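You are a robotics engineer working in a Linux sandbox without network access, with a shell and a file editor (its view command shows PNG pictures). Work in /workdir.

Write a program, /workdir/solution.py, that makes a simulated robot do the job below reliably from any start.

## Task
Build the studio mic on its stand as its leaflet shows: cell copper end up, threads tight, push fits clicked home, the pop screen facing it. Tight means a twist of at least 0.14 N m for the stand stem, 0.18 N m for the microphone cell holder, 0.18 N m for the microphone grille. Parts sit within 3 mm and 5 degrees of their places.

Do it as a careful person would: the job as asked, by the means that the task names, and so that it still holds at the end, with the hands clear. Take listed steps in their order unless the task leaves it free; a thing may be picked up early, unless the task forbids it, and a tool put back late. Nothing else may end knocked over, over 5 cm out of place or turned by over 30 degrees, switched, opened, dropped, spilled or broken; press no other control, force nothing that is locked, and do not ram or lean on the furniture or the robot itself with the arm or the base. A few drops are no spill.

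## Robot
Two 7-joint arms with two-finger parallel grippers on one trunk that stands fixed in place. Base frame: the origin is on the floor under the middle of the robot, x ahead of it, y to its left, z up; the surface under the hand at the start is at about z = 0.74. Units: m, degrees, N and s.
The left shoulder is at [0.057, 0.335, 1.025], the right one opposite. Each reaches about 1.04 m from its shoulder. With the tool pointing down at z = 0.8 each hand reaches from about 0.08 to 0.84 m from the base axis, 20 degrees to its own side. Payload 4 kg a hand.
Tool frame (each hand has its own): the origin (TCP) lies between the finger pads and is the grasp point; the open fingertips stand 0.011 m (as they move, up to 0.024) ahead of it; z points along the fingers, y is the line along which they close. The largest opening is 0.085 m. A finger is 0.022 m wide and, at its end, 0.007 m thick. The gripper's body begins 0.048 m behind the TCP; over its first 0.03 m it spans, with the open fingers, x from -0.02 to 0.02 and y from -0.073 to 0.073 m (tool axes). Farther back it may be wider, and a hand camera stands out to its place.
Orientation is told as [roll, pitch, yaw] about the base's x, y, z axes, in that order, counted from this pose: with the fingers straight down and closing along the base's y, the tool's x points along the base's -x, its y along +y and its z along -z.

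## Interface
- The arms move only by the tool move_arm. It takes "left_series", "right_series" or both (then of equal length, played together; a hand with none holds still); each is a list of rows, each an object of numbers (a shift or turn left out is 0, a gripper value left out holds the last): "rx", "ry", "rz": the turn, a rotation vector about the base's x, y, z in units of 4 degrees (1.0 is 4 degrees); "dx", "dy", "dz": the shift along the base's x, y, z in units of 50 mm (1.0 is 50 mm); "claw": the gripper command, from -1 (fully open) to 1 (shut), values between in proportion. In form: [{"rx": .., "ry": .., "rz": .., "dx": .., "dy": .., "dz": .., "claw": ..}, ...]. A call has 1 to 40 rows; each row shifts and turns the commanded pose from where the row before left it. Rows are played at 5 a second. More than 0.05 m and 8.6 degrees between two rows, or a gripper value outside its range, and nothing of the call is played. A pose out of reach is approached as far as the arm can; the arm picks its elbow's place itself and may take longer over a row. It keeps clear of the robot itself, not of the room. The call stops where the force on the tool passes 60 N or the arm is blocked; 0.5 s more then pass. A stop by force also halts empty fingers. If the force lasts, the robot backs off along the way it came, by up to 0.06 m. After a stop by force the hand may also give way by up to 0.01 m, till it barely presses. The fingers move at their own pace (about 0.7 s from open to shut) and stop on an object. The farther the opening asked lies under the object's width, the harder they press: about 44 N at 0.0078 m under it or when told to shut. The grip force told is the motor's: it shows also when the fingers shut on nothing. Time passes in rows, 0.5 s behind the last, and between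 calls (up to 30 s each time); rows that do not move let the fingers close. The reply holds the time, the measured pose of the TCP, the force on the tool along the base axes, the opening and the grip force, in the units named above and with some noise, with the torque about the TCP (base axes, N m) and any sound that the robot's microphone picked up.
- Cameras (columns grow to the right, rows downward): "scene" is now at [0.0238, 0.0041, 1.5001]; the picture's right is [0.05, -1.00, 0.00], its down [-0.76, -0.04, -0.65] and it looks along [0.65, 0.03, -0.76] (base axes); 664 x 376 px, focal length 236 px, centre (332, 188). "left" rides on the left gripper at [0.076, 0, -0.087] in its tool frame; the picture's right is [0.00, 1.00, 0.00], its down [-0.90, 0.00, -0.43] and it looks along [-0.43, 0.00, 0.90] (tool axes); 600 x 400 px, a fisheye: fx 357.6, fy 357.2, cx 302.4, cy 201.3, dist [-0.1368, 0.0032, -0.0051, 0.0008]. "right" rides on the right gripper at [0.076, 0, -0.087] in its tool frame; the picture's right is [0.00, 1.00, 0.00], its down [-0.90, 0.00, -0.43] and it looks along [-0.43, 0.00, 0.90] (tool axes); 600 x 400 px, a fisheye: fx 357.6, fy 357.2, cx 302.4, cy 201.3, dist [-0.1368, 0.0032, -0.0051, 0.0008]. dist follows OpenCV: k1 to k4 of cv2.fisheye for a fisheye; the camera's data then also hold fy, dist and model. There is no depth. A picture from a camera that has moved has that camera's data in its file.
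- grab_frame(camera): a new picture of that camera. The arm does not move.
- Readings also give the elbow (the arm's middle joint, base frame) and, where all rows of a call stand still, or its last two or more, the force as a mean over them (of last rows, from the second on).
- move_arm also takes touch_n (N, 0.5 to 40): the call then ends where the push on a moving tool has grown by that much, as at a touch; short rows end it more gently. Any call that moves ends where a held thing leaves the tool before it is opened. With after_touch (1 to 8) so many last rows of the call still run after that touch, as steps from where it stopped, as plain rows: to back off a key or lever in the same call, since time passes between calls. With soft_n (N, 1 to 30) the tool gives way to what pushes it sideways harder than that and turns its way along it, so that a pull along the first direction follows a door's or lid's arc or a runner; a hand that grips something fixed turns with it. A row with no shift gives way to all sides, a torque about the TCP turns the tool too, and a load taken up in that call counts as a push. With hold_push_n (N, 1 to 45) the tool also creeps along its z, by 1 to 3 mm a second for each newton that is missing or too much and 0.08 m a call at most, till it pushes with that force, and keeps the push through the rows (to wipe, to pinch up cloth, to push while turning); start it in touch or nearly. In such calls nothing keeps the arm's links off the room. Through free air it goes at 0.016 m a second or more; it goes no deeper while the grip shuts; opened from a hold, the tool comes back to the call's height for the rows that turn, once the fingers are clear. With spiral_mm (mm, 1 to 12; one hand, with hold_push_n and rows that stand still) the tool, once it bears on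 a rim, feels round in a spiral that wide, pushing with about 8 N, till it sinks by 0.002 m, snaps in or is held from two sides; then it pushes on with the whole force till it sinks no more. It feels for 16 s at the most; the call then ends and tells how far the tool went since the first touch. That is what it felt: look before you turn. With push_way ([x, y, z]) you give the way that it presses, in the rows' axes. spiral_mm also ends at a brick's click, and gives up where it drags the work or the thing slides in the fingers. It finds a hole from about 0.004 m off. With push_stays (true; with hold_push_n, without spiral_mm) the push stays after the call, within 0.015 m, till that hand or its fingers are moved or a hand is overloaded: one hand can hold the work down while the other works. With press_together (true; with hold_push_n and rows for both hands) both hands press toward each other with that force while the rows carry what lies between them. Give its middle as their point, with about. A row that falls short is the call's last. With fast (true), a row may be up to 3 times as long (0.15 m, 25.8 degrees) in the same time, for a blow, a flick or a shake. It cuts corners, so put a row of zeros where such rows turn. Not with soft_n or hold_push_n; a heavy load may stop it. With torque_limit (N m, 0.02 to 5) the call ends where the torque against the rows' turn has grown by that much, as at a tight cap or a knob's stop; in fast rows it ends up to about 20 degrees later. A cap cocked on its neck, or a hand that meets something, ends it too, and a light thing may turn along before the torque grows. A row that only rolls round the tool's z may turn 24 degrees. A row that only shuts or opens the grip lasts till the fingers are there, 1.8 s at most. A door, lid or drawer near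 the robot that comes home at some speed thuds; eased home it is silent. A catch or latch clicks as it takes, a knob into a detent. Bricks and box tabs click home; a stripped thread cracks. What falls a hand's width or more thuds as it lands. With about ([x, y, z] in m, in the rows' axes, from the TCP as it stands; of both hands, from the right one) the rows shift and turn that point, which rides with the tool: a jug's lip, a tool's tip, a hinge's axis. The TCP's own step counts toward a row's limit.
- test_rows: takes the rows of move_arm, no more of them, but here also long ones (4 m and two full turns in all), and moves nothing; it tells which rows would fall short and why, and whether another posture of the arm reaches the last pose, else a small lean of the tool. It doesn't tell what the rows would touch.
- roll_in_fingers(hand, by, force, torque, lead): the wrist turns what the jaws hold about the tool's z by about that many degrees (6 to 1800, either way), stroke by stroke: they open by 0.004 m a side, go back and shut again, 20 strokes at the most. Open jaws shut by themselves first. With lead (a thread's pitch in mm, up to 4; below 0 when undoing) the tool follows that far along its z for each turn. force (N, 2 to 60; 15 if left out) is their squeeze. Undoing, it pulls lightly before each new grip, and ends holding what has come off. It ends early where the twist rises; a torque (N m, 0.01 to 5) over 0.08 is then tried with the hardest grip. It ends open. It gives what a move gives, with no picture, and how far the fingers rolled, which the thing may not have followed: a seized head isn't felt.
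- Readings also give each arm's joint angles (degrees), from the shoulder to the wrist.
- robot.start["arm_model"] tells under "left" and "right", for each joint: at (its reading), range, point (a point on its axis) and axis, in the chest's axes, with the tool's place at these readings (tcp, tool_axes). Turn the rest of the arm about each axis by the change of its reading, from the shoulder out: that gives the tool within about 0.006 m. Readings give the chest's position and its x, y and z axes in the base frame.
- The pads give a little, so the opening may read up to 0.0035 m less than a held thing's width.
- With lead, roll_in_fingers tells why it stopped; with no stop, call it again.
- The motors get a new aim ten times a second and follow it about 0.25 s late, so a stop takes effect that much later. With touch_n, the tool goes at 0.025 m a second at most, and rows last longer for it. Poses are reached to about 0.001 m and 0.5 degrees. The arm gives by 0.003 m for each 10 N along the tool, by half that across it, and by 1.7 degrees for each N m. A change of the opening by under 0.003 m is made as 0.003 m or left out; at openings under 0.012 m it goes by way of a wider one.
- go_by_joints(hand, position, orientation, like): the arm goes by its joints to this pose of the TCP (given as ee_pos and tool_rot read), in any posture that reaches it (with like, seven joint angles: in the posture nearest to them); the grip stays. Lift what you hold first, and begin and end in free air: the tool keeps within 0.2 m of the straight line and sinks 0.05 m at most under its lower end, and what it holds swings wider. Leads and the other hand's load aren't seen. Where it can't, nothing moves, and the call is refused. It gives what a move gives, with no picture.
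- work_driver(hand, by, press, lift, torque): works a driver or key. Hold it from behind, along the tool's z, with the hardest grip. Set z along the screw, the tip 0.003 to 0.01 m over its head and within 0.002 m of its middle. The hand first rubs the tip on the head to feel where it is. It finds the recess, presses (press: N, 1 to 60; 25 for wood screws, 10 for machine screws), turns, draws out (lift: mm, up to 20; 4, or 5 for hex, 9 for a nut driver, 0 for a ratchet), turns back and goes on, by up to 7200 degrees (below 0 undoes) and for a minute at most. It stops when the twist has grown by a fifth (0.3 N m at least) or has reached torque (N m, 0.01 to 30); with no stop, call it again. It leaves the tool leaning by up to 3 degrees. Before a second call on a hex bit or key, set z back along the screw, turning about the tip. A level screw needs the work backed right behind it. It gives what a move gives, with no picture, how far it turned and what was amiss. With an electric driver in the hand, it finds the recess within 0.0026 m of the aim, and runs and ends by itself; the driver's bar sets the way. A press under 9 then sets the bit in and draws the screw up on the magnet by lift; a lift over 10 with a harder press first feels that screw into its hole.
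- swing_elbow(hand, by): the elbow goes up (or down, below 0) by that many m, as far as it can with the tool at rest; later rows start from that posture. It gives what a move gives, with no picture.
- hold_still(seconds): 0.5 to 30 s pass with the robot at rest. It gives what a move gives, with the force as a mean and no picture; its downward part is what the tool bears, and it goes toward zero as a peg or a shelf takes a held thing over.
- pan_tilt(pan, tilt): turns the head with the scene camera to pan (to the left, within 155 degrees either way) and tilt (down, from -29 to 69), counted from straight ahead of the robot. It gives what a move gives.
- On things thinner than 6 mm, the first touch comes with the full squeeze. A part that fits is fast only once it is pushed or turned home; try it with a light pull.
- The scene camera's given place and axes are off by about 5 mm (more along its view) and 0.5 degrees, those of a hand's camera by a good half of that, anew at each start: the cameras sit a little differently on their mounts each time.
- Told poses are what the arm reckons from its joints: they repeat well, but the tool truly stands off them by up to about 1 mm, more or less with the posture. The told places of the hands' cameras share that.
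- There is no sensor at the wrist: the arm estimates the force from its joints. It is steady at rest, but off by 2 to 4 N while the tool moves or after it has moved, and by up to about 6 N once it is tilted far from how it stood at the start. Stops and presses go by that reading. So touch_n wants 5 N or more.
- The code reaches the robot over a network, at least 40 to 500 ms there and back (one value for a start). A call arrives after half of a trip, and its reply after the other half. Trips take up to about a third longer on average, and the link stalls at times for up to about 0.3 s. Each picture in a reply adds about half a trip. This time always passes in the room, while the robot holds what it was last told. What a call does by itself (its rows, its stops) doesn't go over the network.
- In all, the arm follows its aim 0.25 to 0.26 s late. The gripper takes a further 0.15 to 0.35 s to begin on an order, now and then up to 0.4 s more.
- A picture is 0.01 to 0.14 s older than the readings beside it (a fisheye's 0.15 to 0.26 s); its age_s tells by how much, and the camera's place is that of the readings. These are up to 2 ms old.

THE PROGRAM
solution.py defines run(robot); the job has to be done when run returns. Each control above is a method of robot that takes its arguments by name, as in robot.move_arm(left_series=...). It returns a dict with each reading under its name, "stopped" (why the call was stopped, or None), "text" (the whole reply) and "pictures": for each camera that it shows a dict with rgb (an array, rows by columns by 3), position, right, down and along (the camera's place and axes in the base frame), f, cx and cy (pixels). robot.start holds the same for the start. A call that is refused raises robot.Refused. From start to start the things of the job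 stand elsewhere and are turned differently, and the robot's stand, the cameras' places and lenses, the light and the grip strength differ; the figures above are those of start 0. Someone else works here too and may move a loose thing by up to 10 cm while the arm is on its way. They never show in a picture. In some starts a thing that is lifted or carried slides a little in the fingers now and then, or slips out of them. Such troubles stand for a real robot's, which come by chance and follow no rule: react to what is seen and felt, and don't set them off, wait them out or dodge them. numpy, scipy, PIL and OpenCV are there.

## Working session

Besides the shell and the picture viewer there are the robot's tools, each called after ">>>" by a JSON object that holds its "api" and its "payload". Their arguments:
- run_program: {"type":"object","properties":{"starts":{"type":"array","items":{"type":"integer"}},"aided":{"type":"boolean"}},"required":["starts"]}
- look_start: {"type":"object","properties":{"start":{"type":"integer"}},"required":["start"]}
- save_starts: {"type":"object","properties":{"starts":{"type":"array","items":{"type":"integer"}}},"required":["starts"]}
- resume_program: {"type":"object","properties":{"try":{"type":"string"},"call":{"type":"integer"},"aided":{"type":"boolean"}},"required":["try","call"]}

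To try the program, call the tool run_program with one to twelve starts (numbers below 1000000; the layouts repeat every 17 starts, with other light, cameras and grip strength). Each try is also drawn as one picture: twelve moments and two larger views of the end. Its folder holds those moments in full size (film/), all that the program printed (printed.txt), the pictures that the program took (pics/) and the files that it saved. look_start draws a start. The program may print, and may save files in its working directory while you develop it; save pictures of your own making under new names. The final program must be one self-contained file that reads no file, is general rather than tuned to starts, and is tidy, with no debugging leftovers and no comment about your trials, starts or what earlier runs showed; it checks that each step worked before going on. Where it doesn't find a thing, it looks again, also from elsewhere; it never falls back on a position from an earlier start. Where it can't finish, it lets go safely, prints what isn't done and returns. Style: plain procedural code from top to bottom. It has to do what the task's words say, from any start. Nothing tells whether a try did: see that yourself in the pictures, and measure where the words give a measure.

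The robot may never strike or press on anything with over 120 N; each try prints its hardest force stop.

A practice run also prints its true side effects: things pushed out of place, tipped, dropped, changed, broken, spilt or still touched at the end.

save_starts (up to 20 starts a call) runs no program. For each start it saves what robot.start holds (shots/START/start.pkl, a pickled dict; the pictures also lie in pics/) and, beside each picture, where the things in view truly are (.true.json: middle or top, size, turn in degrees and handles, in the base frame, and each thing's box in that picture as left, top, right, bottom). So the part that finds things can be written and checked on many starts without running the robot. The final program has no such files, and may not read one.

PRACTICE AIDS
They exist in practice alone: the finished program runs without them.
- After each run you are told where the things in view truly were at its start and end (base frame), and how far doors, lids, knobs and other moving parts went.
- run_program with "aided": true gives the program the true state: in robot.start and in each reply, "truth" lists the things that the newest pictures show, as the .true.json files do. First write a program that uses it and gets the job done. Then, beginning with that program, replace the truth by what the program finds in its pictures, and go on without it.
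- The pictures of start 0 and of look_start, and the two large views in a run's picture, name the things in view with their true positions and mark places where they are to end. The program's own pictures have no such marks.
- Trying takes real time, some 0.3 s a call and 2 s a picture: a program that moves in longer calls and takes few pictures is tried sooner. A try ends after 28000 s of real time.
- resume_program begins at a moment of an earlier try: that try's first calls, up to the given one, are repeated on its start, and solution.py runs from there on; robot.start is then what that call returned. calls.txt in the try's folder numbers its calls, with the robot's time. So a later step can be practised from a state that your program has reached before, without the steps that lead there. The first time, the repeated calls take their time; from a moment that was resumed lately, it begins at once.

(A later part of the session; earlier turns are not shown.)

```bash
cd /workdir && ls src dev && sed -n 1,420p solution.py
```

```text
dev:
data.py
drops.py
e1.py
e10.py
e11.py
e12.py
e13.py
e14.py
e15.py
e2.py
e3.py
e4.py
e5.py
e6.py
e7.py
e8.py
e9.py
ed.py
geo.py
hooks.py
ih.py
lib0.py
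log.py
maps.py
moved.py
p1.py
p2.py
p3.py
pl.py
pv.py
pv2.py
pv3.py
pv4.py
rd.py
s1.py
s2.py
sm.py
sv.py
t1.py
t10.py
t2.py
t3.py
t4.py
t5.py
t6.py
t7.py
t8.py
t9.py
tc.py
tt.py
vis0.py

src:
a_head.py
b_geometry.py
c_motion.py
d_vision.py
e_find.py
f_plan.py
g_handle.py
h_job.py
"""Builds the studio microphone on its stand, part by part in the order of its leaflet.

Every part is a stack of rings round one axis. The hand cameras find these shapes on the table, a
hand stands the part up and takes it from above, lines it up with the stand in one picture and
sets it on by touch. Lengths are in metres and angles in degrees, but in the tables, which are in mm.
"""
import itertools
import re

import cv2
import numpy as np
from scipy import ndimage
from scipy.spatial.transform import Rotation

MM = 1e-3
UP = np.array([0.0, 0.0, 1.0])
FLAT = np.array([1.0, 1.0, 0.0])
TABLE = 0.74

SIDE = {'left': 1, 'right': -1}
SHOULDER = {hand: np.array([0.06, 0.33 * side, 1.025]) for hand, side in SIDE.items()}
UPPER_ARM, FOREARM, WRIST = 0.4208, 0.3143, 0.3096

NOW = {}      # the robot and its newest readings
THINGS = {}   # name: where its foot is, the way its axis points, and its rings
MOUNT = {}    # camera: how far it sits off its given place (mm) and axes (degrees)

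# Rings from the foot up: from, to, radius, bore (below 0: open at the bottom only), colour.
RINGS = {
    'base': ((0, 15, 62, 0, 'dark'), (15, 18, 58, 0, 'dark'), (18, 28, 3.7, 0, 'metal')),
    'pin': ((6, 13, 2.8, 0, 'metal'),),
    'stem': ((0, 22, 13, -4, 'dark'), (22, 48, 3.7, 0, 'metal')),
    'spacer': ((0, 8, 15, 4.5, 'gold'),),
    'damper': ((0, 8, 19, 4.5, 'orange'),),
    'holder': ((0, 18, 21, -3.5, 'metal'), (18, 24, 18.3, 0, 'metal'), (24, 60, 10.3, 7.5, 'dark')),
    'cell': ((0, 33, 7, 0, 'dark'), (33, 48, 7, 0, 'copper'), (48, 49, 6.5, 0, 'metal')),
    'sleeve': ((0, 66, 21, 18.6, 'blue'),),
    'preamp': ((0, 5.5, 18, 0, 'metal'), (5.5, 11.5, 21, 0, 'metal'), (11.5, 29, 16.4, 0, 'metal'),
               (29, 30.5, 14, 0, 'green'), (30.5, 37, 2.6, 0, 'brass')),
    'capsule': ((0, 9, 12.2, -2.8, 'metal'), (9, 22, 12.4, 0, 'gold')),
    'ring': ((0, 8, 21.5, 17, 'red'),),
    'liner': ((0, 29, 16, -13, 'yellow'),),
    'grille': ((0, 9, 21, -16.5, 'metal'), (9, 47, 21, 0, 'metal')),
    'screen': ((0, 20, 9, 0, 'dark'), (20, 130, 4, 0, 'metal')),
    'disc': ((-2.8, 2.8, 37.5, 0, 'dark'),),
    'fallen disc': ((-2.8, 2.8, 37, 0, 'dark'),),
}

BEVEL = 0.2

# The colour that gives a thing away, and the slopes of its axis at which it can rest.
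LOOKS = {
    'base': ('dark', (90,)), 'damper': ('orange', (90, 0)), 'ring': ('red', (90, 0)),
    'preamp': ('green', (90, 28, -14, -62)), 'sleeve': ('blue', (90, 0)), 'liner': ('yellow', (90, 0, -90)),
    'disc': ('dark', (0,)), 'holder': ('dark', (90, 0, -14, -90)), 'stem': ('dark', (90, 0)), 'spacer': ('gold', (90,)),
    'capsule': ('gold', (90, 0, -90)), 'grille': ('metal', (90, 0, -90)), 'cell': ('dark', (90, 0, -90)),
    'fallen disc': ('dark', (90, 72, 50, 25, 0)),
}

# Logarithms of red over green and of blue over green, with the table's colour taken for white.
HUES = {'gold': (0.14, -0.7), 'yellow': (0.01, -0.38), 'orange': (0.57, -0.58), 'copper': (0.32, -0.33),
        'red': (0.62, 0.03), 'blue': (-0.43, 0.65), 'green': (-0.66, -0.22)}
CUES = [*range(8), 'dark', 'metal', 'table', 'brass', *HUES]
FAINT, SURE, PLAIN, CERTAIN = 0.42, 0.55, 0.62, 0.72    # likeness: worth a closer look, seen, plain, beyond doubt
STANDING = (5, 5, 0.01, 0.01, 0.01, 10)    # play of a thing on the table, in mm and degrees
LOOSE = (5, 5, 5, 8, 8, 8)                 # the same for a thing that may lean on another
GRIPPED = (0.7, 0.4, 0.01, 0.02, 0.02, 0.02)

# In the leaflet's order. seat: its foot above the table when home; hold: the fingertips above
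# its foot; proud: how far above the seat it may stop when set on; feel: the opening at which
# the fingertips bear on its top; twist: N m for a thread.
PARTS = {
    'stem': dict(seat=18, hold=4, proud=7, feel=0, twist=0.25),
    'spacer': dict(seat=40, hold=2, proud=4, feel=16),
    'damper': dict(seat=48, hold=2, proud=4, feel=16),
    'holder': dict(seat=56, hold=3, proud=7, feel=13, twist=0.3),
    'cell': dict(seat=81, hold=38, proud=10, feel=0),
    'sleeve': dict(seat=74, hold=40, proud=3.7, feel=32, clicks=True),
    'preamp': dict(seat=134.5, hold=13, proud=3.5, feel=16, clicks=True),
    'capsule': dict(seat=165, hold=8, proud=3.5, feel=0, clicks=True),
    'ring': dict(seat=146, hold=1.5, proud=19, feel=37),
    'liner': dict(seat=164, hold=16, proud=4, feel=0),
    'grille': dict(seat=154, hold=12, proud=5.5, feel=13, twist=0.28),
    'screen': dict(seat=18, hold=2),
}
TRIES = 14
PLATE = 18 * MM
PIN_CIRCLE = 46 * MM
RING_WIDTH = 43 * MM
DISC_HEIGHT = 169 * MM

WORK_AREA = ((0.26, 0.92), (-0.42, 0.46))
MAP_CORNER, MAP_CELL, MAP_SHAPE = np.array([0.26, -0.62]), 2.5 * MM, (300, 500)
MARGINS = (15 * MM, 7.5 * MM, 2.5 * MM)
PARK = {'left': np.array([0.33, 0.31, 1.08, 0, 0, -40]), 'right': np.array([0.33, -0.44, 1.08, 0, 0, 20])}
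# For the left hand, and mirrored for the right one: x, y, lean and bearing. The first shows the table's side.
VIEWPOINTS = ((0.44, 0.25, 0, -90), (0.46, 0.06, 0, -90), (0.64, 0.14, 0, -100), (0.7, 0.28, 15, -10),
              (0.62, 0.14, 0, 70), (0.47, 0.27, 0, 110))
QUARTER_TURNS = np.outer([90, -90, 60, -60], [0, 0, 0, 0, 0, 1])
BUILT = []    # the parts that are home
ROOM = {}     # heights and bulky things, on the map's cells
HELD = {}     # the hand, the name, and the thing in the tool frame


# ---------------------------------------------------------------- geometry

def length(vector):
    return np.linalg.norm(vector, axis=-1)


def unit(vector):
    return vector / np.maximum(length(vector), 1e-12)[..., None]


def wrap(angle):
    return (angle + 180) % 360 - 180


def bearing(vector):
    return np.degrees(np.arctan2(vector[..., 1], vector[..., 0]))


def towards(angle):
    """The level unit vector with this bearing."""
    angle = np.radians(angle)
    return np.stack([np.cos(angle), np.sin(angle), 0 * angle], axis=-1)


def turned(rotation_vector):
    return Rotation.from_rotvec(rotation_vector, degrees=True).as_matrix()


def angle_between(a, b):
    return np.degrees(np.arccos(np.clip(a @ b, -1, 1)))


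def tool_axes(pose):
    """A pose is x, y, z, the lean about x and y, and the bearing of the hand's camera side."""
    return turned(pose[..., 3:] * FLAT) @ turned(pose[..., 3:] * UP) * [1, -1, -1]


def make_pose(position, axes):
    lean = unit(np.cross(-UP, axes[:, 2])) * angle_between(-UP, axes[:, 2])
    return np.r_[position, lean[:2], bearing(turned(-lean) @ axes[:, 0])]


def unwound(hand, pose, roll=None):
    """The same pose, its bearing counted in the turn in which the wrist reaches it, or has this roll."""
    near = bearing(pose[:3] - SHOULDER[hand]) - (arm_posture(hand, pose[None])[2][2, 0] if roll is None else roll)
    return np.r_[pose[:5], near + wrap(pose[5] - near)]


def shifted(pose, shift):
    return pose + np.r_[shift, 0, 0, 0]


def arm_posture(hand, poses):
    """Wrist, elbow and the three wrist angles at these poses, with the elbow as high as it goes."""
    axes = tool_axes(poses)
    wrist = poses[:, :3] - axes[:, :, 2] * WRIST - SHOULDER[hand]
    span, along = length(wrist)[:, None], unit(wrist)
    above = unit(UP - along * along[:, 2:])
    ahead = (UPPER_ARM ** 2 - FOREARM ** 2 + span ** 2) / (2 * span)
    elbow = along * ahead + above * np.sqrt(np.maximum(UPPER_ARM ** 2 - ahead ** 2, 0))
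    forearm, hinge = unit(wrist - elbow), np.cross(above, along)
    local = np.stack([np.cross(hinge, forearm), hinge, forearm], axis=1) @ axes
    angles = np.degrees([np.arctan2(local[:, 1, 2], local[:, 0, 2]),
                         np.arccos(np.clip(local[:, 2, 2], -1, 1)),
                         np.arctan2(-local[:, 2, 1], local[:, 2, 0])])
    return wrist + SHOULDER[hand], elbow + SHOULDER[hand], angles


def fingertip(opening):
    """How far the fingertips stand ahead of the TCP."""
    return (23.5 - 12.5 * (max(opening - 0.02, 0) / 0.065) ** 2.2) * MM


def hand_boxes(opening):
    """Boxes in the tool frame, as ranges of x, y and z, that enclose the hand."""
    gap, end = opening / 2 / MM, fingertip(opening) / MM
    wide = 61 + 0.3 * gap
    boxes = [((-half, half), (side * gap, side * (gap + thick)), (end - back - 19, end - back))
             for half, thick, back in ((11, 8, 0), (11, 15, 19), (18, 32, 38)) for side in (1, -1)]
    boxes += [((-20, 20), (side * 12, side * wide), (-95, end - 57)) for side in (1, -1)]
    boxes += [((-20, 20), (-12, 12), (-78, -48)), ((-54, 38), (-38, 38), (-125, -78)),
              ((62, 100), (-15, 15), (-112, -80)), ((38, 80), (-46, 46), (-168, -132)),
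              ((-42, 42), (-42, 42), (-350, -125))]
    return np.array(boxes) * MM


# ---------------------------------------------------------------- moving the hands

def sounds():
    """The sounds of push fits in the last reply: they snap home and pop out."""
    return re.findall(r'\b(?:snap|pop)\b', ' '.join(re.findall('heard:.*', NOW['text'])))


def call(control, **arguments):
    """Runs one of the robot's controls and keeps its readings."""
    try:
        NOW.update(getattr(NOW['robot'], control)(**arguments))
    except NOW['robot'].Refused as refusal:
        raise RuntimeError(f'{control} was refused: {refusal}') from None
    for sound in sounds():
        NOW['loose'] = sound == 'pop'
    if HELD and 'left the tool' in NOW['text']:
        HELD.clear()
        raise RuntimeError('it slipped out of the fingers')


def pose_now(hand):
    axes = Rotation.from_euler('xyz', NOW[hand + '_tool_rot'], degrees=True).as_matrix() * [-1, 1, -1]
    return unwound(hand, make_pose(NOW[hand + '_ee_pos'], axes), SIDE[hand] * NOW[hand + '_joint angles'][6])


def opening_now(hand):
    return NOW[hand + '_gripper_width']


def play(hand, poses, **options):
    """Plays the steps between these poses; tells whether the call was stopped."""
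    axes = tool_axes(poses)
    turns = Rotation.from_matrix(axes[1:] @ axes[:-1].transpose(0, 2, 1)).as_rotvec(degrees=True)
    steps = np.c_[np.diff(poses[:, :3], axis=0) / 0.05, turns / 4]
    rows = [dict(zip(('dx', 'dy', 'dz', 'rx', 'ry', 'rz'), step)) for step in steps.tolist()]
    call('move_arm', **{hand + '_series': rows}, **options)
    return bool(NOW['stopped'])


def set_opening(hand, opening):
    call('move_arm', **{hand + '_series': [{'claw': float(np.clip(1 - opening / 0.0425, -1, 1))}]})


def keep_elbow_up(hand):
    """The elbow strays sideways while the wrist turns, and would meet what stands beside the table."""
    stray = np.array(NOW[hand + '_elbow']) - arm_posture(hand, pose_now(hand)[None])[1][0]
    if length(stray) > 0.06 or stray[1] > 0.008 and NOW[hand + '_elbow'][1] > ROOM['wall'] - 0.15:
        call('swing_elbow', hand=hand, by=0.1)


def go_untwisted(hand, pose):
    """Goes by the joints to a pose near the shoulder, unwinding the first and third joint on the way."""
    call('go_by_joints', hand=hand, position=pose[:3].tolist(), orientation=[0, 0, float(wrap(pose[5] - 180))],
         like=[0, 0, 0, 100, 0, 80, float(NOW[hand + '_joint angles'][6])])
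    if NOW['stopped']:
        raise RuntimeError(f'the {hand} arm was stopped: {NOW["stopped"]}')


def move(hand, goal):
    """Goes straight to a pose through free air, in pieces short enough to watch the elbow."""
    change = goal - pose_now(hand)
    pieces = max(length(change[:3]) / 0.5, length(change[3:5]) / 14, abs(change[5]) / 48, 0.1)
    if arm_posture(hand, np.linspace(goal - change, goal, 8))[1][:, 1].max() > ROOM['wall'] - 0.115:
        pieces *= 2.5
    for left in range(int(np.ceil(pieces)), 0, -1):
        start = pose_now(hand)
        change = (goal - start) / left
        rows = max(length(change[:3]) / 0.035, (length(change[3:5]) + abs(change[5])) / 8.2, 1)
        if play(hand, np.linspace(start, start + change, int(np.ceil(rows)) + 1)):
            raise RuntimeError(f'the {hand} arm was stopped: {NOW["stopped"]}')
        keep_elbow_up(hand)
    miss = goal - pose_now(hand)
    if length(miss[:3]) > 6 * MM or length(miss[3:]) > 3:
        raise RuntimeError(f'the {hand} hand fell short of its aim')


# ---------------------------------------------------------------- cameras

def camera_frame(view):
    """Where the camera truly is, and its axes."""
    mount = MOUNT[view['camera']]
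    return view['position'] + view['axes'] @ mount[:3] * MM, view['axes'] @ turned(mount[3:])


def project(view, points):
    eye, axes = camera_frame(view)
    seen = (points - eye) @ axes
    angle = np.minimum(np.arctan2(length(seen[..., :2]), seen[..., 2]), 1.35)
    if view['distortion'] is None:
        radius = np.tan(angle)
    else:
        radius = angle * np.polyval([*view['distortion'][::-1], 1], angle ** 2)
    return unit(seen[..., :2]) * radius[..., None] * view['focal'] + view['centre']


def pixel_index(view, pixels):
    """Rows and columns; what lies outside of the picture falls on its rim, which is never open."""
    rows, columns = view['open'].shape
    whole = (pixels + 0.5).astype(int)
    return np.clip(whole[..., 1], 0, rows - 1), np.clip(whole[..., 0], 0, columns - 1)


def in_view(view, points):
    return view['open'][pixel_index(view, project(view, points))]


def grid(*ranges):
    return np.stack(np.meshgrid(*ranges, indexing='ij'), axis=-1)


def box_points(box, spacing):
    return grid(*[np.linspace(a, b, int(abs(b - a) / spacing) + 2) for a, b in box]).reshape(-1, 3)


def blank(mask, view, points, rim):
    hull = cv2.convexHull(project(view, points).astype(np.int32))
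    cv2.fillConvexPoly(mask, hull, 0)
    cv2.polylines(mask, [hull], True, 0, rim)


def open_pixels(view, shape, held):
    """The part of a picture that neither the lens's rim nor the camera's own hand, with what it holds, hides."""
    mask = np.zeros(shape, np.uint8)
    mask[3:-3, 3:-3] = 1
    hand = view['camera']
    if hand in SIDE:
        mask[length(grid(*map(np.arange, shape)) - view['centre'][::-1]) > 0.93 * view['focal'][0]] = 0
        pose = pose_now(hand)
        blocks = [box_points(box, 10 * MM) for box in hand_boxes(opening_now(hand))[:9]]
        for block in blocks + ([solid_points(held, 7)] if held else []):
            blank(mask, view, pose[:3] + block @ tool_axes(pose).T, 5)
    return mask > 0


def ramp(value, zero, one):
    return np.clip((value - zero) / (one - zero), 0, 1)


def cue_maps(rgb):
    """For each of CUES, how much every pixel shows of it: edges in eight directions, then colours."""
    tone = np.log(rgb)
    red, blue, light = tone[..., 0] - tone[..., 1], tone[..., 2] - tone[..., 1], tone[..., 1]
    right, down = (cv2.Sobel(tone, -1, dx, 1 - dx, scale=1 / 8) for dx in (1, 0))
    power = (right ** 2 + down ** 2).sum(2) + 1e-9
    cosine, sine = (right ** 2 - down ** 2).sum(2) / power, 2 * (right * down).sum(2) / power
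    steep = np.sqrt(power)
    edge = ramp(steep, 0.015, 0.06) * ramp(steep / cv2.dilate(steep, np.ones((3, 3))), 0.6, 0.9)
    maps = [cv2.dilate(edge * ramp(cosine * x + sine * y, 0.3, 0.85), np.ones((2, 2)))
            for x, y, _ in towards(np.arange(8) * 45).tolist()]
    grey = ramp(np.hypot(red + 0.04, 0.6 * (blue - 0.07)), 0.2, 0.1)
    plain = ramp(np.hypot(red + 0.02 * light, blue - 0.03 * light), 0.07, 0.03)
    maps += [grey * ramp(2 * blue - light, 0.45, 0.8),
             grey * (1 - 0.8 * plain * ramp(abs(light), 0.35, 0.15)) * ramp(light, -1.3, -0.7),
             plain * ramp(abs(light + 0.3), 0.8, 0.6),
             ramp(blue, -0.13, -0.26) * ramp(red, -0.05, 0.02)]
    # Gold glares, glossy blue mirrors the table, and green fades in the shade.
    paled = {'gold': 0.6 * ramp(light, 0.3, 0.45), 'blue': 0.8 * ramp(blue - red, 0.35, 0.55),
             'green': ramp(red + blue, -0.06, -0.16) * ramp(red, 0.04, -0.02) * ramp(light, -0.2, -0.45)}
    for colour, hue in HUES.items():
        x, y = (np.array(hue) / np.dot(hue, hue)).tolist()
        pure = ramp(abs(red * x + blue * y - 1), 0.6, 0.25) * ramp(abs(red * y - blue * x), 0.3, 0.1)
        maps.append(np.maximum(pure, paled.get(colour, 0)))
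    return (np.array(maps) * 255).astype(np.uint8)


def make_view(camera, picture, held=None):
    """A picture with its camera's data and its colours as multiples of the table's."""
    axes = Rotation.from_matrix(np.array([picture[key] for key in ('right', 'down', 'along')]).T)
    view = {'camera': camera, 'position': np.array(picture['position']), 'axes': axes.as_matrix(),
            'focal': np.array([picture['f'], picture.get('fy', picture['f'])]),
            'centre': np.array([picture['cx'], picture['cy']]), 'distortion': picture.get('dist')}
    rgb = cv2.GaussianBlur(picture['rgb'].astype(np.float32), (0, 0), 0.7) + 8
    view['open'] = open_pixels(view, rgb.shape[:2], held)
    table = box_points([(0.25, 0.78), (-0.33, 0.43), (TABLE, TABLE)], 10 * MM)
    table = table[in_view(view, table)]
    sample = rgb[pixel_index(view, project(view, table))] if len(table) > 200 else rgb[view['open']]
    view['rgb'] = rgb / np.median(sample, axis=0)
    view['cues'] = cue_maps(view['rgb']) * view['open']
    return view


# ---------------------------------------------------------------- the shapes of things

def make_thing(name, foot, axis=UP):
    return {'rings': RINGS[name], 'foot': np.array(foot, float), 'axis': np.array(axis, float)}


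def thing_axes(thing):
    axis = thing['axis']
    across = unit(np.cross([0, 1, 0] if abs(axis[2]) > 0.7 else UP, axis))
    return np.array([across, np.cross(axis, across), axis]).T


def ring_hits(thing, eye, points, slack=0.0):
    """Where the rays from the eye (0) through the points (1) meet each ring, shrunk by slack (mm)."""
    axes = thing_axes(thing) / MM
    start, ray = (eye - thing['foot']) @ axes, (points - eye) @ axes + 1e-9
    speed = length(ray[:, :2]) ** 2
    nearest = -ray[:, :2] @ start[:2] / speed
    miss = start[:2] @ start[:2] - nearest ** 2 * speed
    low, high, radius, bore = np.array([ring[:4] for ring in thing['rings']]).T[..., None]
    outer, inner = (np.sqrt(np.maximum(r ** 2 - miss, 0) / speed)
                    for r in (radius - slack, (bore + slack) * (bore > 0)))
    faces = (np.array([low + slack / 2, high - slack / 2]) - start[2]) / ray[:, 2]
    enter, leave = np.maximum(faces.min(0), nearest - outer), np.minimum(faces.max(0), nearest + outer)
    enter = np.where(abs(enter - nearest) < inner, nearest + inner, enter)
    return np.where((enter < leave) & (enter > 0), enter, np.inf)


def hidden_by(thing, eye, points, slack=0.4):
    return ring_hits(thing, eye, points, slack).min(0) < 1


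def is_inside(thing, points):
    local = (points - thing['foot']) @ thing_axes(thing) / MM
    height, radius = local[:, 2], length(local[:, :2])
    return np.any([(height > low + 1) & (height < high - 1) & (radius < outer - 1) & (radius > bore)
                   for low, high, outer, bore, _ in thing['rings']], axis=0)


def colours_behind(thing, eye, points):
    hits = ring_hits(thing, eye, points)
    return np.where(np.isfinite(hits.min(0)), np.array([ring[4] for ring in thing['rings']])[hits.argmin(0)], '')


def outline(thing, view):
    """Points on the edges that the thing shows, their pixels, the way across each edge, and its worth."""
    axes, eye = thing_axes(thing), camera_frame(view)[0]
    local_eye = (eye - thing['foot']) @ axes / MM
    points, tangents = [], []
```

```bash
cd /workdir && sed -n 420,850p solution.py
```

```text
    points, tangents = [], []
    for low, high, radius, bore, _ in thing['rings']:
        rim = radius - BEVEL
        for height, r in ((low + BEVEL, rim), (high - BEVEL, rim), (low, abs(bore)), (high, bore)):
            if r > 0:
                around = towards(np.linspace(0, 360, int(min(2 * r + 6, 96)), endpoint=False))
                points.append(around * r + UP * height)
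                tangents.append(around[:, [1, 0, 2]] * [-1, 1, 0])
        if length(local_eye[:2]) > radius:
            heights = np.arange(low + 1.5, high - 1, 2.5)[:, None]
            for sign in (1, -1):
                angle = bearing(local_eye) + sign * np.degrees(np.arccos(radius / length(local_eye[:2])))
                points.append(towards(angle) * radius + UP * heights)
                tangents.append(UP + 0 * heights)
    points, tangents = thing['foot'] + np.vstack(points) @ axes.T * MM, np.vstack(tangents) @ axes.T
    across = np.cross(tangents, unit(eye - points))
    one, other = (colours_behind(thing, eye, points + unit(across) * step * MM) for step in (0.7, -0.7))
    worth = length(across) * np.where(one != other, 1, 0.35 * (one != 'dark'))
    shown = ~hidden_by(thing, eye, points) & (worth > 0.1)
    points, tangents = points[shown], tangents[shown]
    pixels = project(view, points)
    return points, pixels, unit(project(view, points + tangents * 1e-4) - pixels)[:, ::-1] * [1, -1], worth[shown]


def skin(thing, view):
    """Points on the faces that the thing shows, their colours, and the area that each stands for."""
    axes, eye = thing_axes(thing), camera_frame(view)[0]
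    around = towards(np.arange(0, 360, 30))
    points, normals, colours = [], [], []
    for low, high, radius, bore, colour in thing['rings']:
        for share in (0.27, 0.73):
            points.append(around * radius + UP * (low + share * (high - low)))
            normals.append(around * 2 * radius * (high - low))
            for height, sign, inner in ((low, -1, abs(bore)), (high, 1, max(bore, 0))):
                r = inner + share * (radius - inner)
                points.append(around * r + UP * height)
                normals.append(0 * around + UP * sign * 2 * r * (radius - inner))
        colours += [colour] * 6 * len(around)
    points = thing['foot'] + np.vstack(points) @ axes.T * MM
    areas = (np.vstack(normals) @ axes.T * unit(eye - points)).sum(1)
    shown = (areas > 0) & ~hidden_by(thing, eye, points)
    return points[shown], np.array(colours)[shown], areas[shown]


# ---------------------------------------------------------------- fitting shapes to edges

def nearest_edges(view, pixels, normals, reach):
    """How far along each normal the picture has an edge, and how clear it is (0 to 1)."""
    steps = np.arange(-reach - 1, reach + 1.01, 0.5)
    line = (pixels[:, None] + normals[:, None] * steps[:, None]).astype(np.float32)
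    profile = cv2.remap(view['rgb'], line, None, cv2.INTER_CUBIC, borderMode=cv2.BORDER_REPLICATE)
    slope = length(profile[:, 2:] - profile[:, :-2])
    peaks = slope[:, 1:-1] * (slope[:, 1:-1] >= slope[:, 2:]) * (slope[:, 1:-1] > slope[:, :-2])
    peaks /= np.sqrt(length(profile[:, 2:-2]))
    best = (np.minimum(peaks, 0.08 + 0.3 * peaks) * np.exp(-(steps[2:-2] / reach) ** 2)).argmax(1)
    each = np.arange(len(best))
    before, at, after = (slope[each, best + k] for k in range(3))
    between = 0.25 * (before - after) / np.minimum(before - 2 * at + after, -1e-6)
    return steps[best + 2] + np.clip(between, -0.5, 0.5), np.clip(peaks[each, best] / 0.08 - 0.3, 0, 1)


def edge_equations(thing, view, reach, others):
    """Linear equations in the thing's and the camera's shift (mm) and turn (degrees)."""
    points, pixels, normals, worth = outline(thing, view)
    eye, axes = camera_frame(view)
    shown = view['open'][pixel_index(view, pixels)]
    for other in others:
        shown &= ~hidden_by(other, eye, points, -0.7)
    if shown.sum() < 6:
        return np.zeros((0, 12)), np.zeros(0), np.zeros(0)
    points, pixels, normals = points[shown], pixels[shown], normals[shown]
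    slopes = ((project(view, points[:, None] + np.eye(3) * 1e-5) - pixels[:, None]) * normals[:, None]).sum(2)
    shift, turn = slopes * 100, np.radians(slopes * 1e5)
    rows = np.c_[shift, np.cross(points - thing['foot'], turn), -shift @ axes, np.cross(eye - points, turn) @ axes]
    offsets, clearness = nearest_edges(view, pixels, normals, reach)
    return rows, offsets, clearness * worth[shown]


def fit(things, views, play, reaches=(5, 3, 2, 1.5), calibrate=False, others=()):
    """Moves the things till their outlines lie on the edges in the views.

    play tells how far they may be off: along x, y, z in mm and about them in degrees. With
    calibrate, the cameras' mounts are fitted as well. others may hide the things.
    """
    cameras = list(MOUNT)
    slack = np.r_[np.tile(play, len(things)), np.tile(np.repeat([3, 0.3], 3), len(cameras))]
    moved = np.r_[np.zeros(6 * len(things)), *MOUNT.values()]
    free = slice(None if calibrate else 6 * len(things))
    for reach in reaches:
        blocks = []
        for (number, thing), view in itertools.product(enumerate(things), views):
            rows, offsets, clearness = edge_equations(thing, view, reach, others)
            block = np.zeros((len(rows), len(things) + len(cameras), 6))
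            block[:, number], block[:, len(things) + cameras.index(view['camera'])] = rows[:, :6], rows[:, 6:]
            blocks.append((block.reshape(len(rows), len(moved))[:, free], offsets, clearness))
        rows, offsets, clearness = map(np.concatenate, zip(*blocks))
        step = np.zeros(len(moved))
        for scale in (1, 0.5, 0.3, 0.3):
            weighted = rows.T * clearness / (1 + ((offsets - rows @ step[free]) / (scale * reach)) ** 2)
            step[free] = np.linalg.solve(weighted @ rows + np.diag(slack[free] ** -2.0),
                                         weighted @ offsets - (moved / slack ** 2)[free])
        moved += step
        for thing, change in zip(things, step.reshape(-1, 6)):
            thing.update(foot=thing['foot'] + change[:3] * MM, axis=turned(change[3:]) @ thing['axis'])
        MOUNT.update(zip(cameras, moved.reshape(-1, 6)[len(things):].copy()))


# ---------------------------------------------------------------- finding things

def point_on(thing, height):
    """The point of a thing's axis that is so many mm from its foot."""
    return thing['foot'] + thing['axis'] * height * MM


def middle(thing):
    return point_on(thing, (thing['rings'][0][0] + thing['rings'][-1][1]) / 2)


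def extent(thing):
    """About how far the thing reaches out from its middle along the table."""
    half = (thing['rings'][-1][1] - thing['rings'][0][0]) / 2 * length(thing['axis'][:2])
    return np.hypot(half, max(ring[2] for ring in thing['rings'])) * MM


def likeness(thing, views, shifts=np.zeros((1, 3))):
    """How well (0 to 1) edges and colours agree with the thing, at each of these shifts."""
    found, seen = np.zeros((2, 2, len(shifts)))
    for view in views:
        edges, _, normals, worth = outline(thing, view)
        faces, colours, areas = skin(thing, view)
        for colour in set(colours):
            areas[colours == colour] /= np.sqrt(areas[colours == colour].sum())
        groups = ((edges, np.rint(bearing(normals) / 22.5).astype(int) % 8, worth),
                  (faces, [CUES.index(colour) for colour in colours], areas))
        for group, (points, cues, weights) in enumerate(groups):
            pixels = project(view, points)
            slopes = (project(view, points + np.eye(3)[:, None] * MM) - pixels) / MM
            rows, columns = pixel_index(view, pixels + np.tensordot(shifts, slopes, 1))
            weights = weights / max(weights.sum(), 1e-9)
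            found[group] += view['cues'][cues, rows, columns] @ weights / 255
            seen[group] += view['open'][rows, columns] @ weights
    return np.sqrt((found / np.maximum(seen, 0.7)).prod(0))


def best_views(views, point, count):
    """The nearest of the views that show a point and its surroundings."""
    around = point + towards(np.arange(0, 360, 60)) * 20 * MM
    showing = [view for view in views if in_view(view, around).mean() > 0.6]
    if 'disc' in THINGS and point[2] < THINGS['disc']['foot'][2] - 0.07:
        showing = [view for view in showing if hidden_by(THINGS['disc'], view['position'], around).mean() < 0.4]
    return sorted(showing, key=lambda view: length(view['position'] - point) / view['focal'][0])[:count]


def scan(thing, views, reach):
    """The thing at the place within reach (mm along x, y, z) where it agrees best, with that likeness."""
    count = 8 if all(reach) else 15
    shifts = grid(*[np.linspace(-side, side, count if side else 1) for side in reach]).reshape(-1, 3) * MM
    scores = likeness(thing, views, shifts)
    return dict(thing, foot=thing['foot'] + shifts[scores.argmax()], likeness=scores.max())


def resting(name, colour, site, slope, heading):
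    """The thing at rest on the height of the site, its rings of this colour over that site."""
    rise, run = np.sin(np.radians(slope)), np.cos(np.radians(slope))
    axis = towards(heading) * run + UP * rise
    lowest = min(height * rise - ring[2] * run for ring in RINGS[name] for height in ring[:2])
    telltale = np.mean([ring[:2] for ring in RINGS[name] if ring[4] == colour])
    return make_thing(name, site - (axis * FLAT * telltale + UP * lowest) * MM, axis)


def cue_share(views, points, cue):
    """How much of a cue the views that show these points see there."""
    indices = [pixel_index(view, project(view, points)) for view in views]
    found = sum(view['cues'][CUES.index(cue)][index] / 255 for view, index in zip(views, indices))
    return found / (sum(view['open'][index] for view, index in zip(views, indices)) + 0.1 * len(views))


def covered(views, cells):
    """For upright columns of cells: how surely a thing is there, which hides the table behind and under it."""
    hiding = (1 - cue_share(views, cells, 'table')) ** 3
    return np.minimum(hiding, ndimage.maximum_filter(hiding[..., :1], 3))


def without_known(view):
    """The view with everything blanked out that is known, but for the base's plate."""
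    mask = view['open'].astype(np.uint8)
    for name, thing in THINGS.items():
        for ring in thing['rings'][2 * (name == 'base'):]:
            blank(mask, view, solid_points(dict(thing, rings=[ring]), 5), 2)
    return dict(view, open=mask > 0, cues=view['cues'] * mask)


def openness(cells):
    """1 on the open table, and less beside what is on the room's map."""
    return np.prod([np.where(cv2.dilate(ROOM['heights'], round_brush(gap))[map_index(cells)] > 0, 0.3, 1)
                    for gap in (5 * MM, 30 * MM)], axis=0)


def sites(name, colour, views, area):
    """The places that show most of one of a thing's colours, with table round them."""
    columns = grid(*[np.arange(a, b, 5 * MM) for a, b in area], TABLE + np.array([6, 18, 30, 42]) * MM)
    cells = columns[:, :, 0] * FLAT + UP * TABLE
    radius = max(ring[2] for ring in RINGS[name] if ring[4] == colour)
    strength = cue_share(views, columns, colour) * covered(views, columns)
    strength = cv2.GaussianBlur(strength, (0, 0), 1 if name == 'disc' else radius / 9).max(2)
    strength *= ramp(cv2.GaussianBlur(cue_share(views, cells, 'table'), (0, 0), 6 + radius / 10), -0.05, 0.7)
    if name == 'disc':
        strength *= cue_share(views, cells + UP * 175 * MM, colour) ** 3
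    if name != 'base':
        strength[ROOM['bulky'][map_index(cells)]] = 0
        strength[length(cells - THINGS['base']['foot']) < 68 * MM] *= 0.15 if colour in ('dark', 'metal') else 3
    strength[strength < 0.02] = 0
    if name in PARTS and name not in ROOM['mapped']:
        strength *= openness(cells)
    while strength.any():
        site = cells.reshape(-1, 3)[strength.argmax()]
        strength[length(cells - site) < (radius + 14) * MM] = 0
        floor = PLATE * (name != 'base' and length(site - THINGS['base']['foot']) < 58 * MM)
        if name == 'disc':
            floor += (144 if ROOM['heights'][map_index(site)] > 0 else 132) * MM
        yield site + UP * floor


def most_like(things, count=1):
    return sorted(things, key=lambda thing: -thing['likeness'])[:count]


def can_lie(part):
    """Tells whether a part is on the table or the base, and not inside of something else."""
    points = solid_points(part, 4)
    inside = np.any([is_inside(other, points) for other in THINGS.values()], axis=0)
    overlap = max(inside.mean(), ROOM['bulky'][map_index(points)].mean())
    return -4 * MM < points[:, 2].min() - TABLE < 32 * MM and overlap < 0.3 and middle(part)[0] > ROOM['rim'][0][0]


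def trust_in_pin(preamp, views):
    """A little over 1 where the views show the preamp's pin where this guess has it, far under 1 where elsewhere."""
    cloud = middle(preamp) + box_points([(-26, 26)] * 3, 2.5) * MM
    cloud = cloud[length(cloud - middle(preamp)) < 27 * MM]
    brass = cue_share(views, cloud, 'brass')
    return 1 + 0.6 * brass[length(cloud - point_on(preamp, 34)) < 5 * MM].max() - 0.5 * brass.max()


def judged(name, thing, views, play):
    """The thing fitted to the views, with its likeness."""
    fit([thing], views, play)
    if play is LOOSE and abs(thing['axis'][2]) > 0.98 and 90 * np.sign(thing['axis'][2]) in LOOKS[name][1]:
        return judged(name, dict(thing, axis=UP * np.sign(thing['axis'][2])), views, STANDING)
    trust = (0.6 + 0.08 * min(len(views), 4) if play is LOOSE else 1) * (name not in PARTS or can_lie(thing))
    if name == 'preamp' and views:
        trust *= trust_in_pin(thing, views)
    return dict(thing, likeness=trust * likeness(thing, views)[0])


def at_rest(name, colour, views, area, count):
    """Guesses at a thing that rests on the table or on the base, at so many sites that show this colour."""
    for site in itertools.islice(sites(name, colour, [without_known(view) for view in views], area), count):
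        near = best_views(views, site + UP * 20 * MM, 5)
        guesses = []
        for slope in LOOKS[name][1]:
            headings = range(0, 1 if abs(slope) == 90 else 360, 12)
            postures = [resting(name, colour, site, slope, heading) for heading in headings]
            guesses += most_like([scan(thing, near[:3], 14 * FLAT) for thing in postures], 2)
        yield [judged(name, thing, near, STANDING) for thing in guesses if thing['likeness'] > 0.3]


def astray(name, views, area):
    """Guesses at a part in any posture, wherever one of its colours shows: it may have fallen against something."""
    cells = grid(*[np.arange(a, b, 6 * MM) for a, b in area], TABLE + np.arange(6, 72, 6) * MM)
    rest = [without_known(view) for view in views]
    free = covered(rest, cells) * openness(cells) * ~ROOM['bulky'][map_index(cells)]
    dark, off_base = cue_share(rest, cells, 'dark'), length((cells - THINGS['base']['foot']) * FLAT) > 66 * MM
    slopes = range(-90 * (len(RINGS[name]) > 1 or name == 'liner'), 91, 18)
    axes = [towards(heading) * np.cos(slope) + UP * np.sin(slope) for slope in np.radians(slopes)
            for heading in np.linspace(0, 360, int(20 * np.cos(slope)) + 1, endpoint=False)]
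    heights = {ring[4]: np.mean(ring[:2]) for ring in sorted(RINGS[name], key=lambda ring: ring[1] - ring[0])}
    strengths = {colour: ndimage.gaussian_filter(free * (dark * off_base if colour == 'dark' else
                                                         cue_share(rest, cells, colour) * (1 - dark) ** 2), 0.8)
                 for colour in heights}
    for _, (colour, strength) in itertools.product(range(4), strengths.items()):
        site = cells.reshape(-1, 3)[strength.argmax()]
        strength[length((cells - site) * FLAT) < 25 * MM] = 0
        near = best_views(views, site, 5)
        postures = [make_thing(name, site - axis * heights[colour] * MM, axis) for axis in axes]
        guesses = [scan(thing, near[:3], (10, 10, 10)) for thing in postures]
        yield [judged(name, thing, near, LOOSE) for thing in most_like(guesses, 6) if thing['likeness'] > 0.3]


def find(name, views, needed=SURE, area=WORK_AREA, thorough=False):
    """Looks for a thing in these views and notes its place; tells whether it is there.

    For the thorough search, which tries all of a part's colours and postures, the other things should be known.
    """
    best = {'likeness': 0}
    searches = [at_rest(name, LOOKS[name][0], views, area, 12)]
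    if thorough:
        colours = sorted({ring[4] for ring in RINGS[name]} - {LOOKS[name][0]})
        searches += [*(at_rest(name, colour, views, area, 4) for colour in colours), astray(name, views, area)]
    for guesses in itertools.chain(*searches):
        best = most_like([best, *guesses])[0]
        if best['likeness'] > CERTAIN:
            break
    if best['likeness'] > needed:
        THINGS[name] = best
    return best['likeness'] > needed


def find_pin(views, near=0.0, spread=180):
    """The base's pin for the pop screen, which is on a circle round the stud, at about this bearing; or None."""
    base = THINGS['base']
    centre, best = base['foot'] + UP * PLATE, {'likeness': 0}
    for angle in near + np.arange(-spread, spread + 1, 4):
        pin = make_thing('pin', centre + towards(angle) * PIN_CIRCLE)
        ends = np.array([point_on(pin, 3), point_on(pin, 13)])
        unhidden = [view for view in views if not hidden_by(base, view['position'], ends, -3).any()]
        showing = best_views(unhidden, centre, 5)
        best = most_like([best, dict(scan(pin, showing, 2 * FLAT), views=showing)])[0]
    if best['likeness'] < 0.25:
        return None
    fit([best], best.pop('views'), STANDING, (3, 2, 1.5))
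    return best


def disc_of(screen):
    return make_thing('disc', screen['foot'] + screen['axis'] * DISC_HEIGHT, screen['face'])


def screen_of(disc, axis):
    return dict(make_thing('screen', disc['foot'] - axis * DISC_HEIGHT, axis), face=disc['axis'])


def find_screen(views):
    """The pop screen stands under its disc; if it has fallen, its rod runs from the disc along the table."""
    THINGS.pop('screen', None)
    if 'disc' in THINGS and THINGS['disc']['foot'][2] > TABLE + 0.1:
        fit([THINGS['disc']], views, (5, 5, 3, 0.5, 0.5, 10))
        THINGS['screen'] = screen_of(THINGS['disc'], UP)
        board = (length((map_cells() - THINGS['screen']['foot']) * FLAT) < 0.11) & ~ROOM['bulky']
        ROOM['heights'][board] = np.minimum(ROOM['heights'][board], 25 * MM)
    elif find('fallen disc', views):
        disc = THINGS['disc'] = THINGS.pop('fallen disc')
        fit([disc], views, LOOSE, others=[THINGS['base']])
        axes = [axis for axis in towards(np.arange(0, 360, 2)) @ thing_axes(disc).T if abs(axis[2]) < 0.4]
        rods = [scan(screen_of(disc, axis), best_views(views, disc['foot'] - axis * 0.12, 4), 14 * FLAT)
                for axis in axes]
        screen = screen_of(disc, unit(disc['foot'] - middle(most_like(rods)[0])))
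        fit([screen], views, LOOSE, others=[THINGS['base'], disc])
        if likeness(screen, best_views(views, middle(screen), 5))[0] > 0.7 * SURE:
            THINGS['screen'] = screen


# ---------------------------------------------------------------- the map of what is in the way

def map_index(points):
    index = np.rint((points[..., :2] - MAP_CORNER) / MAP_CELL).astype(int)
    return np.clip(index[..., 0], 0, MAP_SHAPE[0] - 1), np.clip(index[..., 1], 0, MAP_SHAPE[1] - 1)


def map_cells():
    x, y = (corner + np.arange(count) * MAP_CELL for corner, count in zip(MAP_CORNER, MAP_SHAPE))
    return grid(x, y, [TABLE])[:, :, 0]


def round_brush(radius):
    return cv2.getStructuringElement(cv2.MORPH_ELLIPSE, (2 * round(radius / MAP_CELL) + 1,) * 2)


def map_room(views):
    """Maps how high things may stand: all space is taken but that through which a camera sees bare table."""
    bare = []
    for view in views:
        table = cv2.medianBlur(view['cues'][CUES.index('table')], 5) // 128
        _, patches, sizes, _ = cv2.connectedComponentsWithStats(table)
        bare.append((table > 0) & (sizes[patches, cv2.CC_STAT_AREA] > 1500))
    cells = map_cells()[::2, ::2]
    heights, taken = np.zeros(cells.shape[:2], np.float32), np.ones(cells.shape[:2], bool)
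    for height in np.arange(0, 0.3, 0.01):
        indices = [pixel_index(view, project(view, cells[taken] + UP * height)) for view in views]
        showing = sum(view['open'][index] for view, index in zip(views, indices))
        taken[taken] = sum(mask[index] for mask, index in zip(bare, indices)) < 1 + (showing > 3) * (height == 0)
        heights[taken] = height + 0.01
    heights[taken] = 1
    # The leaflets lean back, which cannot be seen against the table.
    rows = np.arange(len(cells))[:, None]
    last_bare = np.maximum.accumulate(np.where(heights == 0, rows, -1))
    paper = (cv2.blur(cue_share(views, cells, 'metal'), (15, 15)) > 0.15) & (last_bare >= 0)
    paper &= cv2.dilate(cv2.erode(heights, np.ones((11, 23))), np.ones((15, 25))) > 0
    heights[paper] = np.minimum((rows - last_bare) * 2 * MAP_CELL * 2.6, np.minimum(heights, 0.28))[paper]
    heights = cv2.dilate(heights.repeat(2, 0).repeat(2, 1), np.ones((2, 2)), anchor=(0, 0))
    walled = (np.median(heights[40:180], axis=0) > 0.5) & (map_cells()[0, :, 1] > 0.35)
    ROOM['wall'] = map_cells()[0, walled, 1].min(initial=0.7)
    ROOM['bulky'] = cv2.dilate(cv2.erode(heights, round_brush(0.033)), round_brush(0.036)) > 0
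    front = grid(np.arange(0.16, WORK_AREA[0][0], 5 * MM), np.arange(-0.3, 0.3, 0.02), [TABLE])[:, :, 0]
    edge = front[cue_share(views, front, 'table').mean(1) > 0.6, 0, 0].min(initial=WORK_AREA[0][0])
    ROOM.update(heights=heights, mapped=set(PARTS), rim=((edge + 0.01, WORK_AREA[0][0] + 0.03), (-0.38, 0.38)))


def unmap(name):
    """Takes the base or a part off the room's map, since it will not stay where it is."""
    around = length((map_cells() - middle(THINGS[name])) * FLAT) < extent(THINGS[name]) + 10 * MM
    ROOM['bulky'][around & (name == 'base')] = False
    ROOM['heights'][around & ~ROOM['bulky']] = 0
    ROOM['mapped'].discard(name)


def solid_points(thing, spacing):
    blocks = []
    for low, high, radius, _, _ in thing['rings']:
        block = box_points([(-radius, radius), (-radius, radius), (low, high)], spacing)
        block[:, :2] *= radius / np.maximum(length(block[:, :2]), radius)[:, None]
        blocks.append(block)
    return thing['foot'] + np.vstack(blocks) @ thing_axes(thing).T * MM


def obstacles(without=()):
    """For each of MARGINS: the heights that a hand has to stay above, and the points of the slender pop screen."""
    heights, slender = ROOM['heights'].copy(), np.zeros((0, 3))
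    for name, thing in dict(THINGS, pin='base' not in without and NOW['pin']).items():
        if name in without or not thing:
            continue
        if name in ('screen', 'disc'):
            slender = np.vstack([slender, solid_points(thing, 12)])
        else:
            points = solid_points(thing, 2)
            np.maximum.at(heights, map_index(points), points[:, 2] - TABLE)
    grown = [cv2.dilate(heights, round_brush(margin)) for margin in MARGINS]
    return [dict(heights=TABLE + heights + margin * (heights > 0.02), slender=slender, margin=margin)
            for heights, margin in zip(grown, MARGINS)]


# ---------------------------------------------------------------- planning
```

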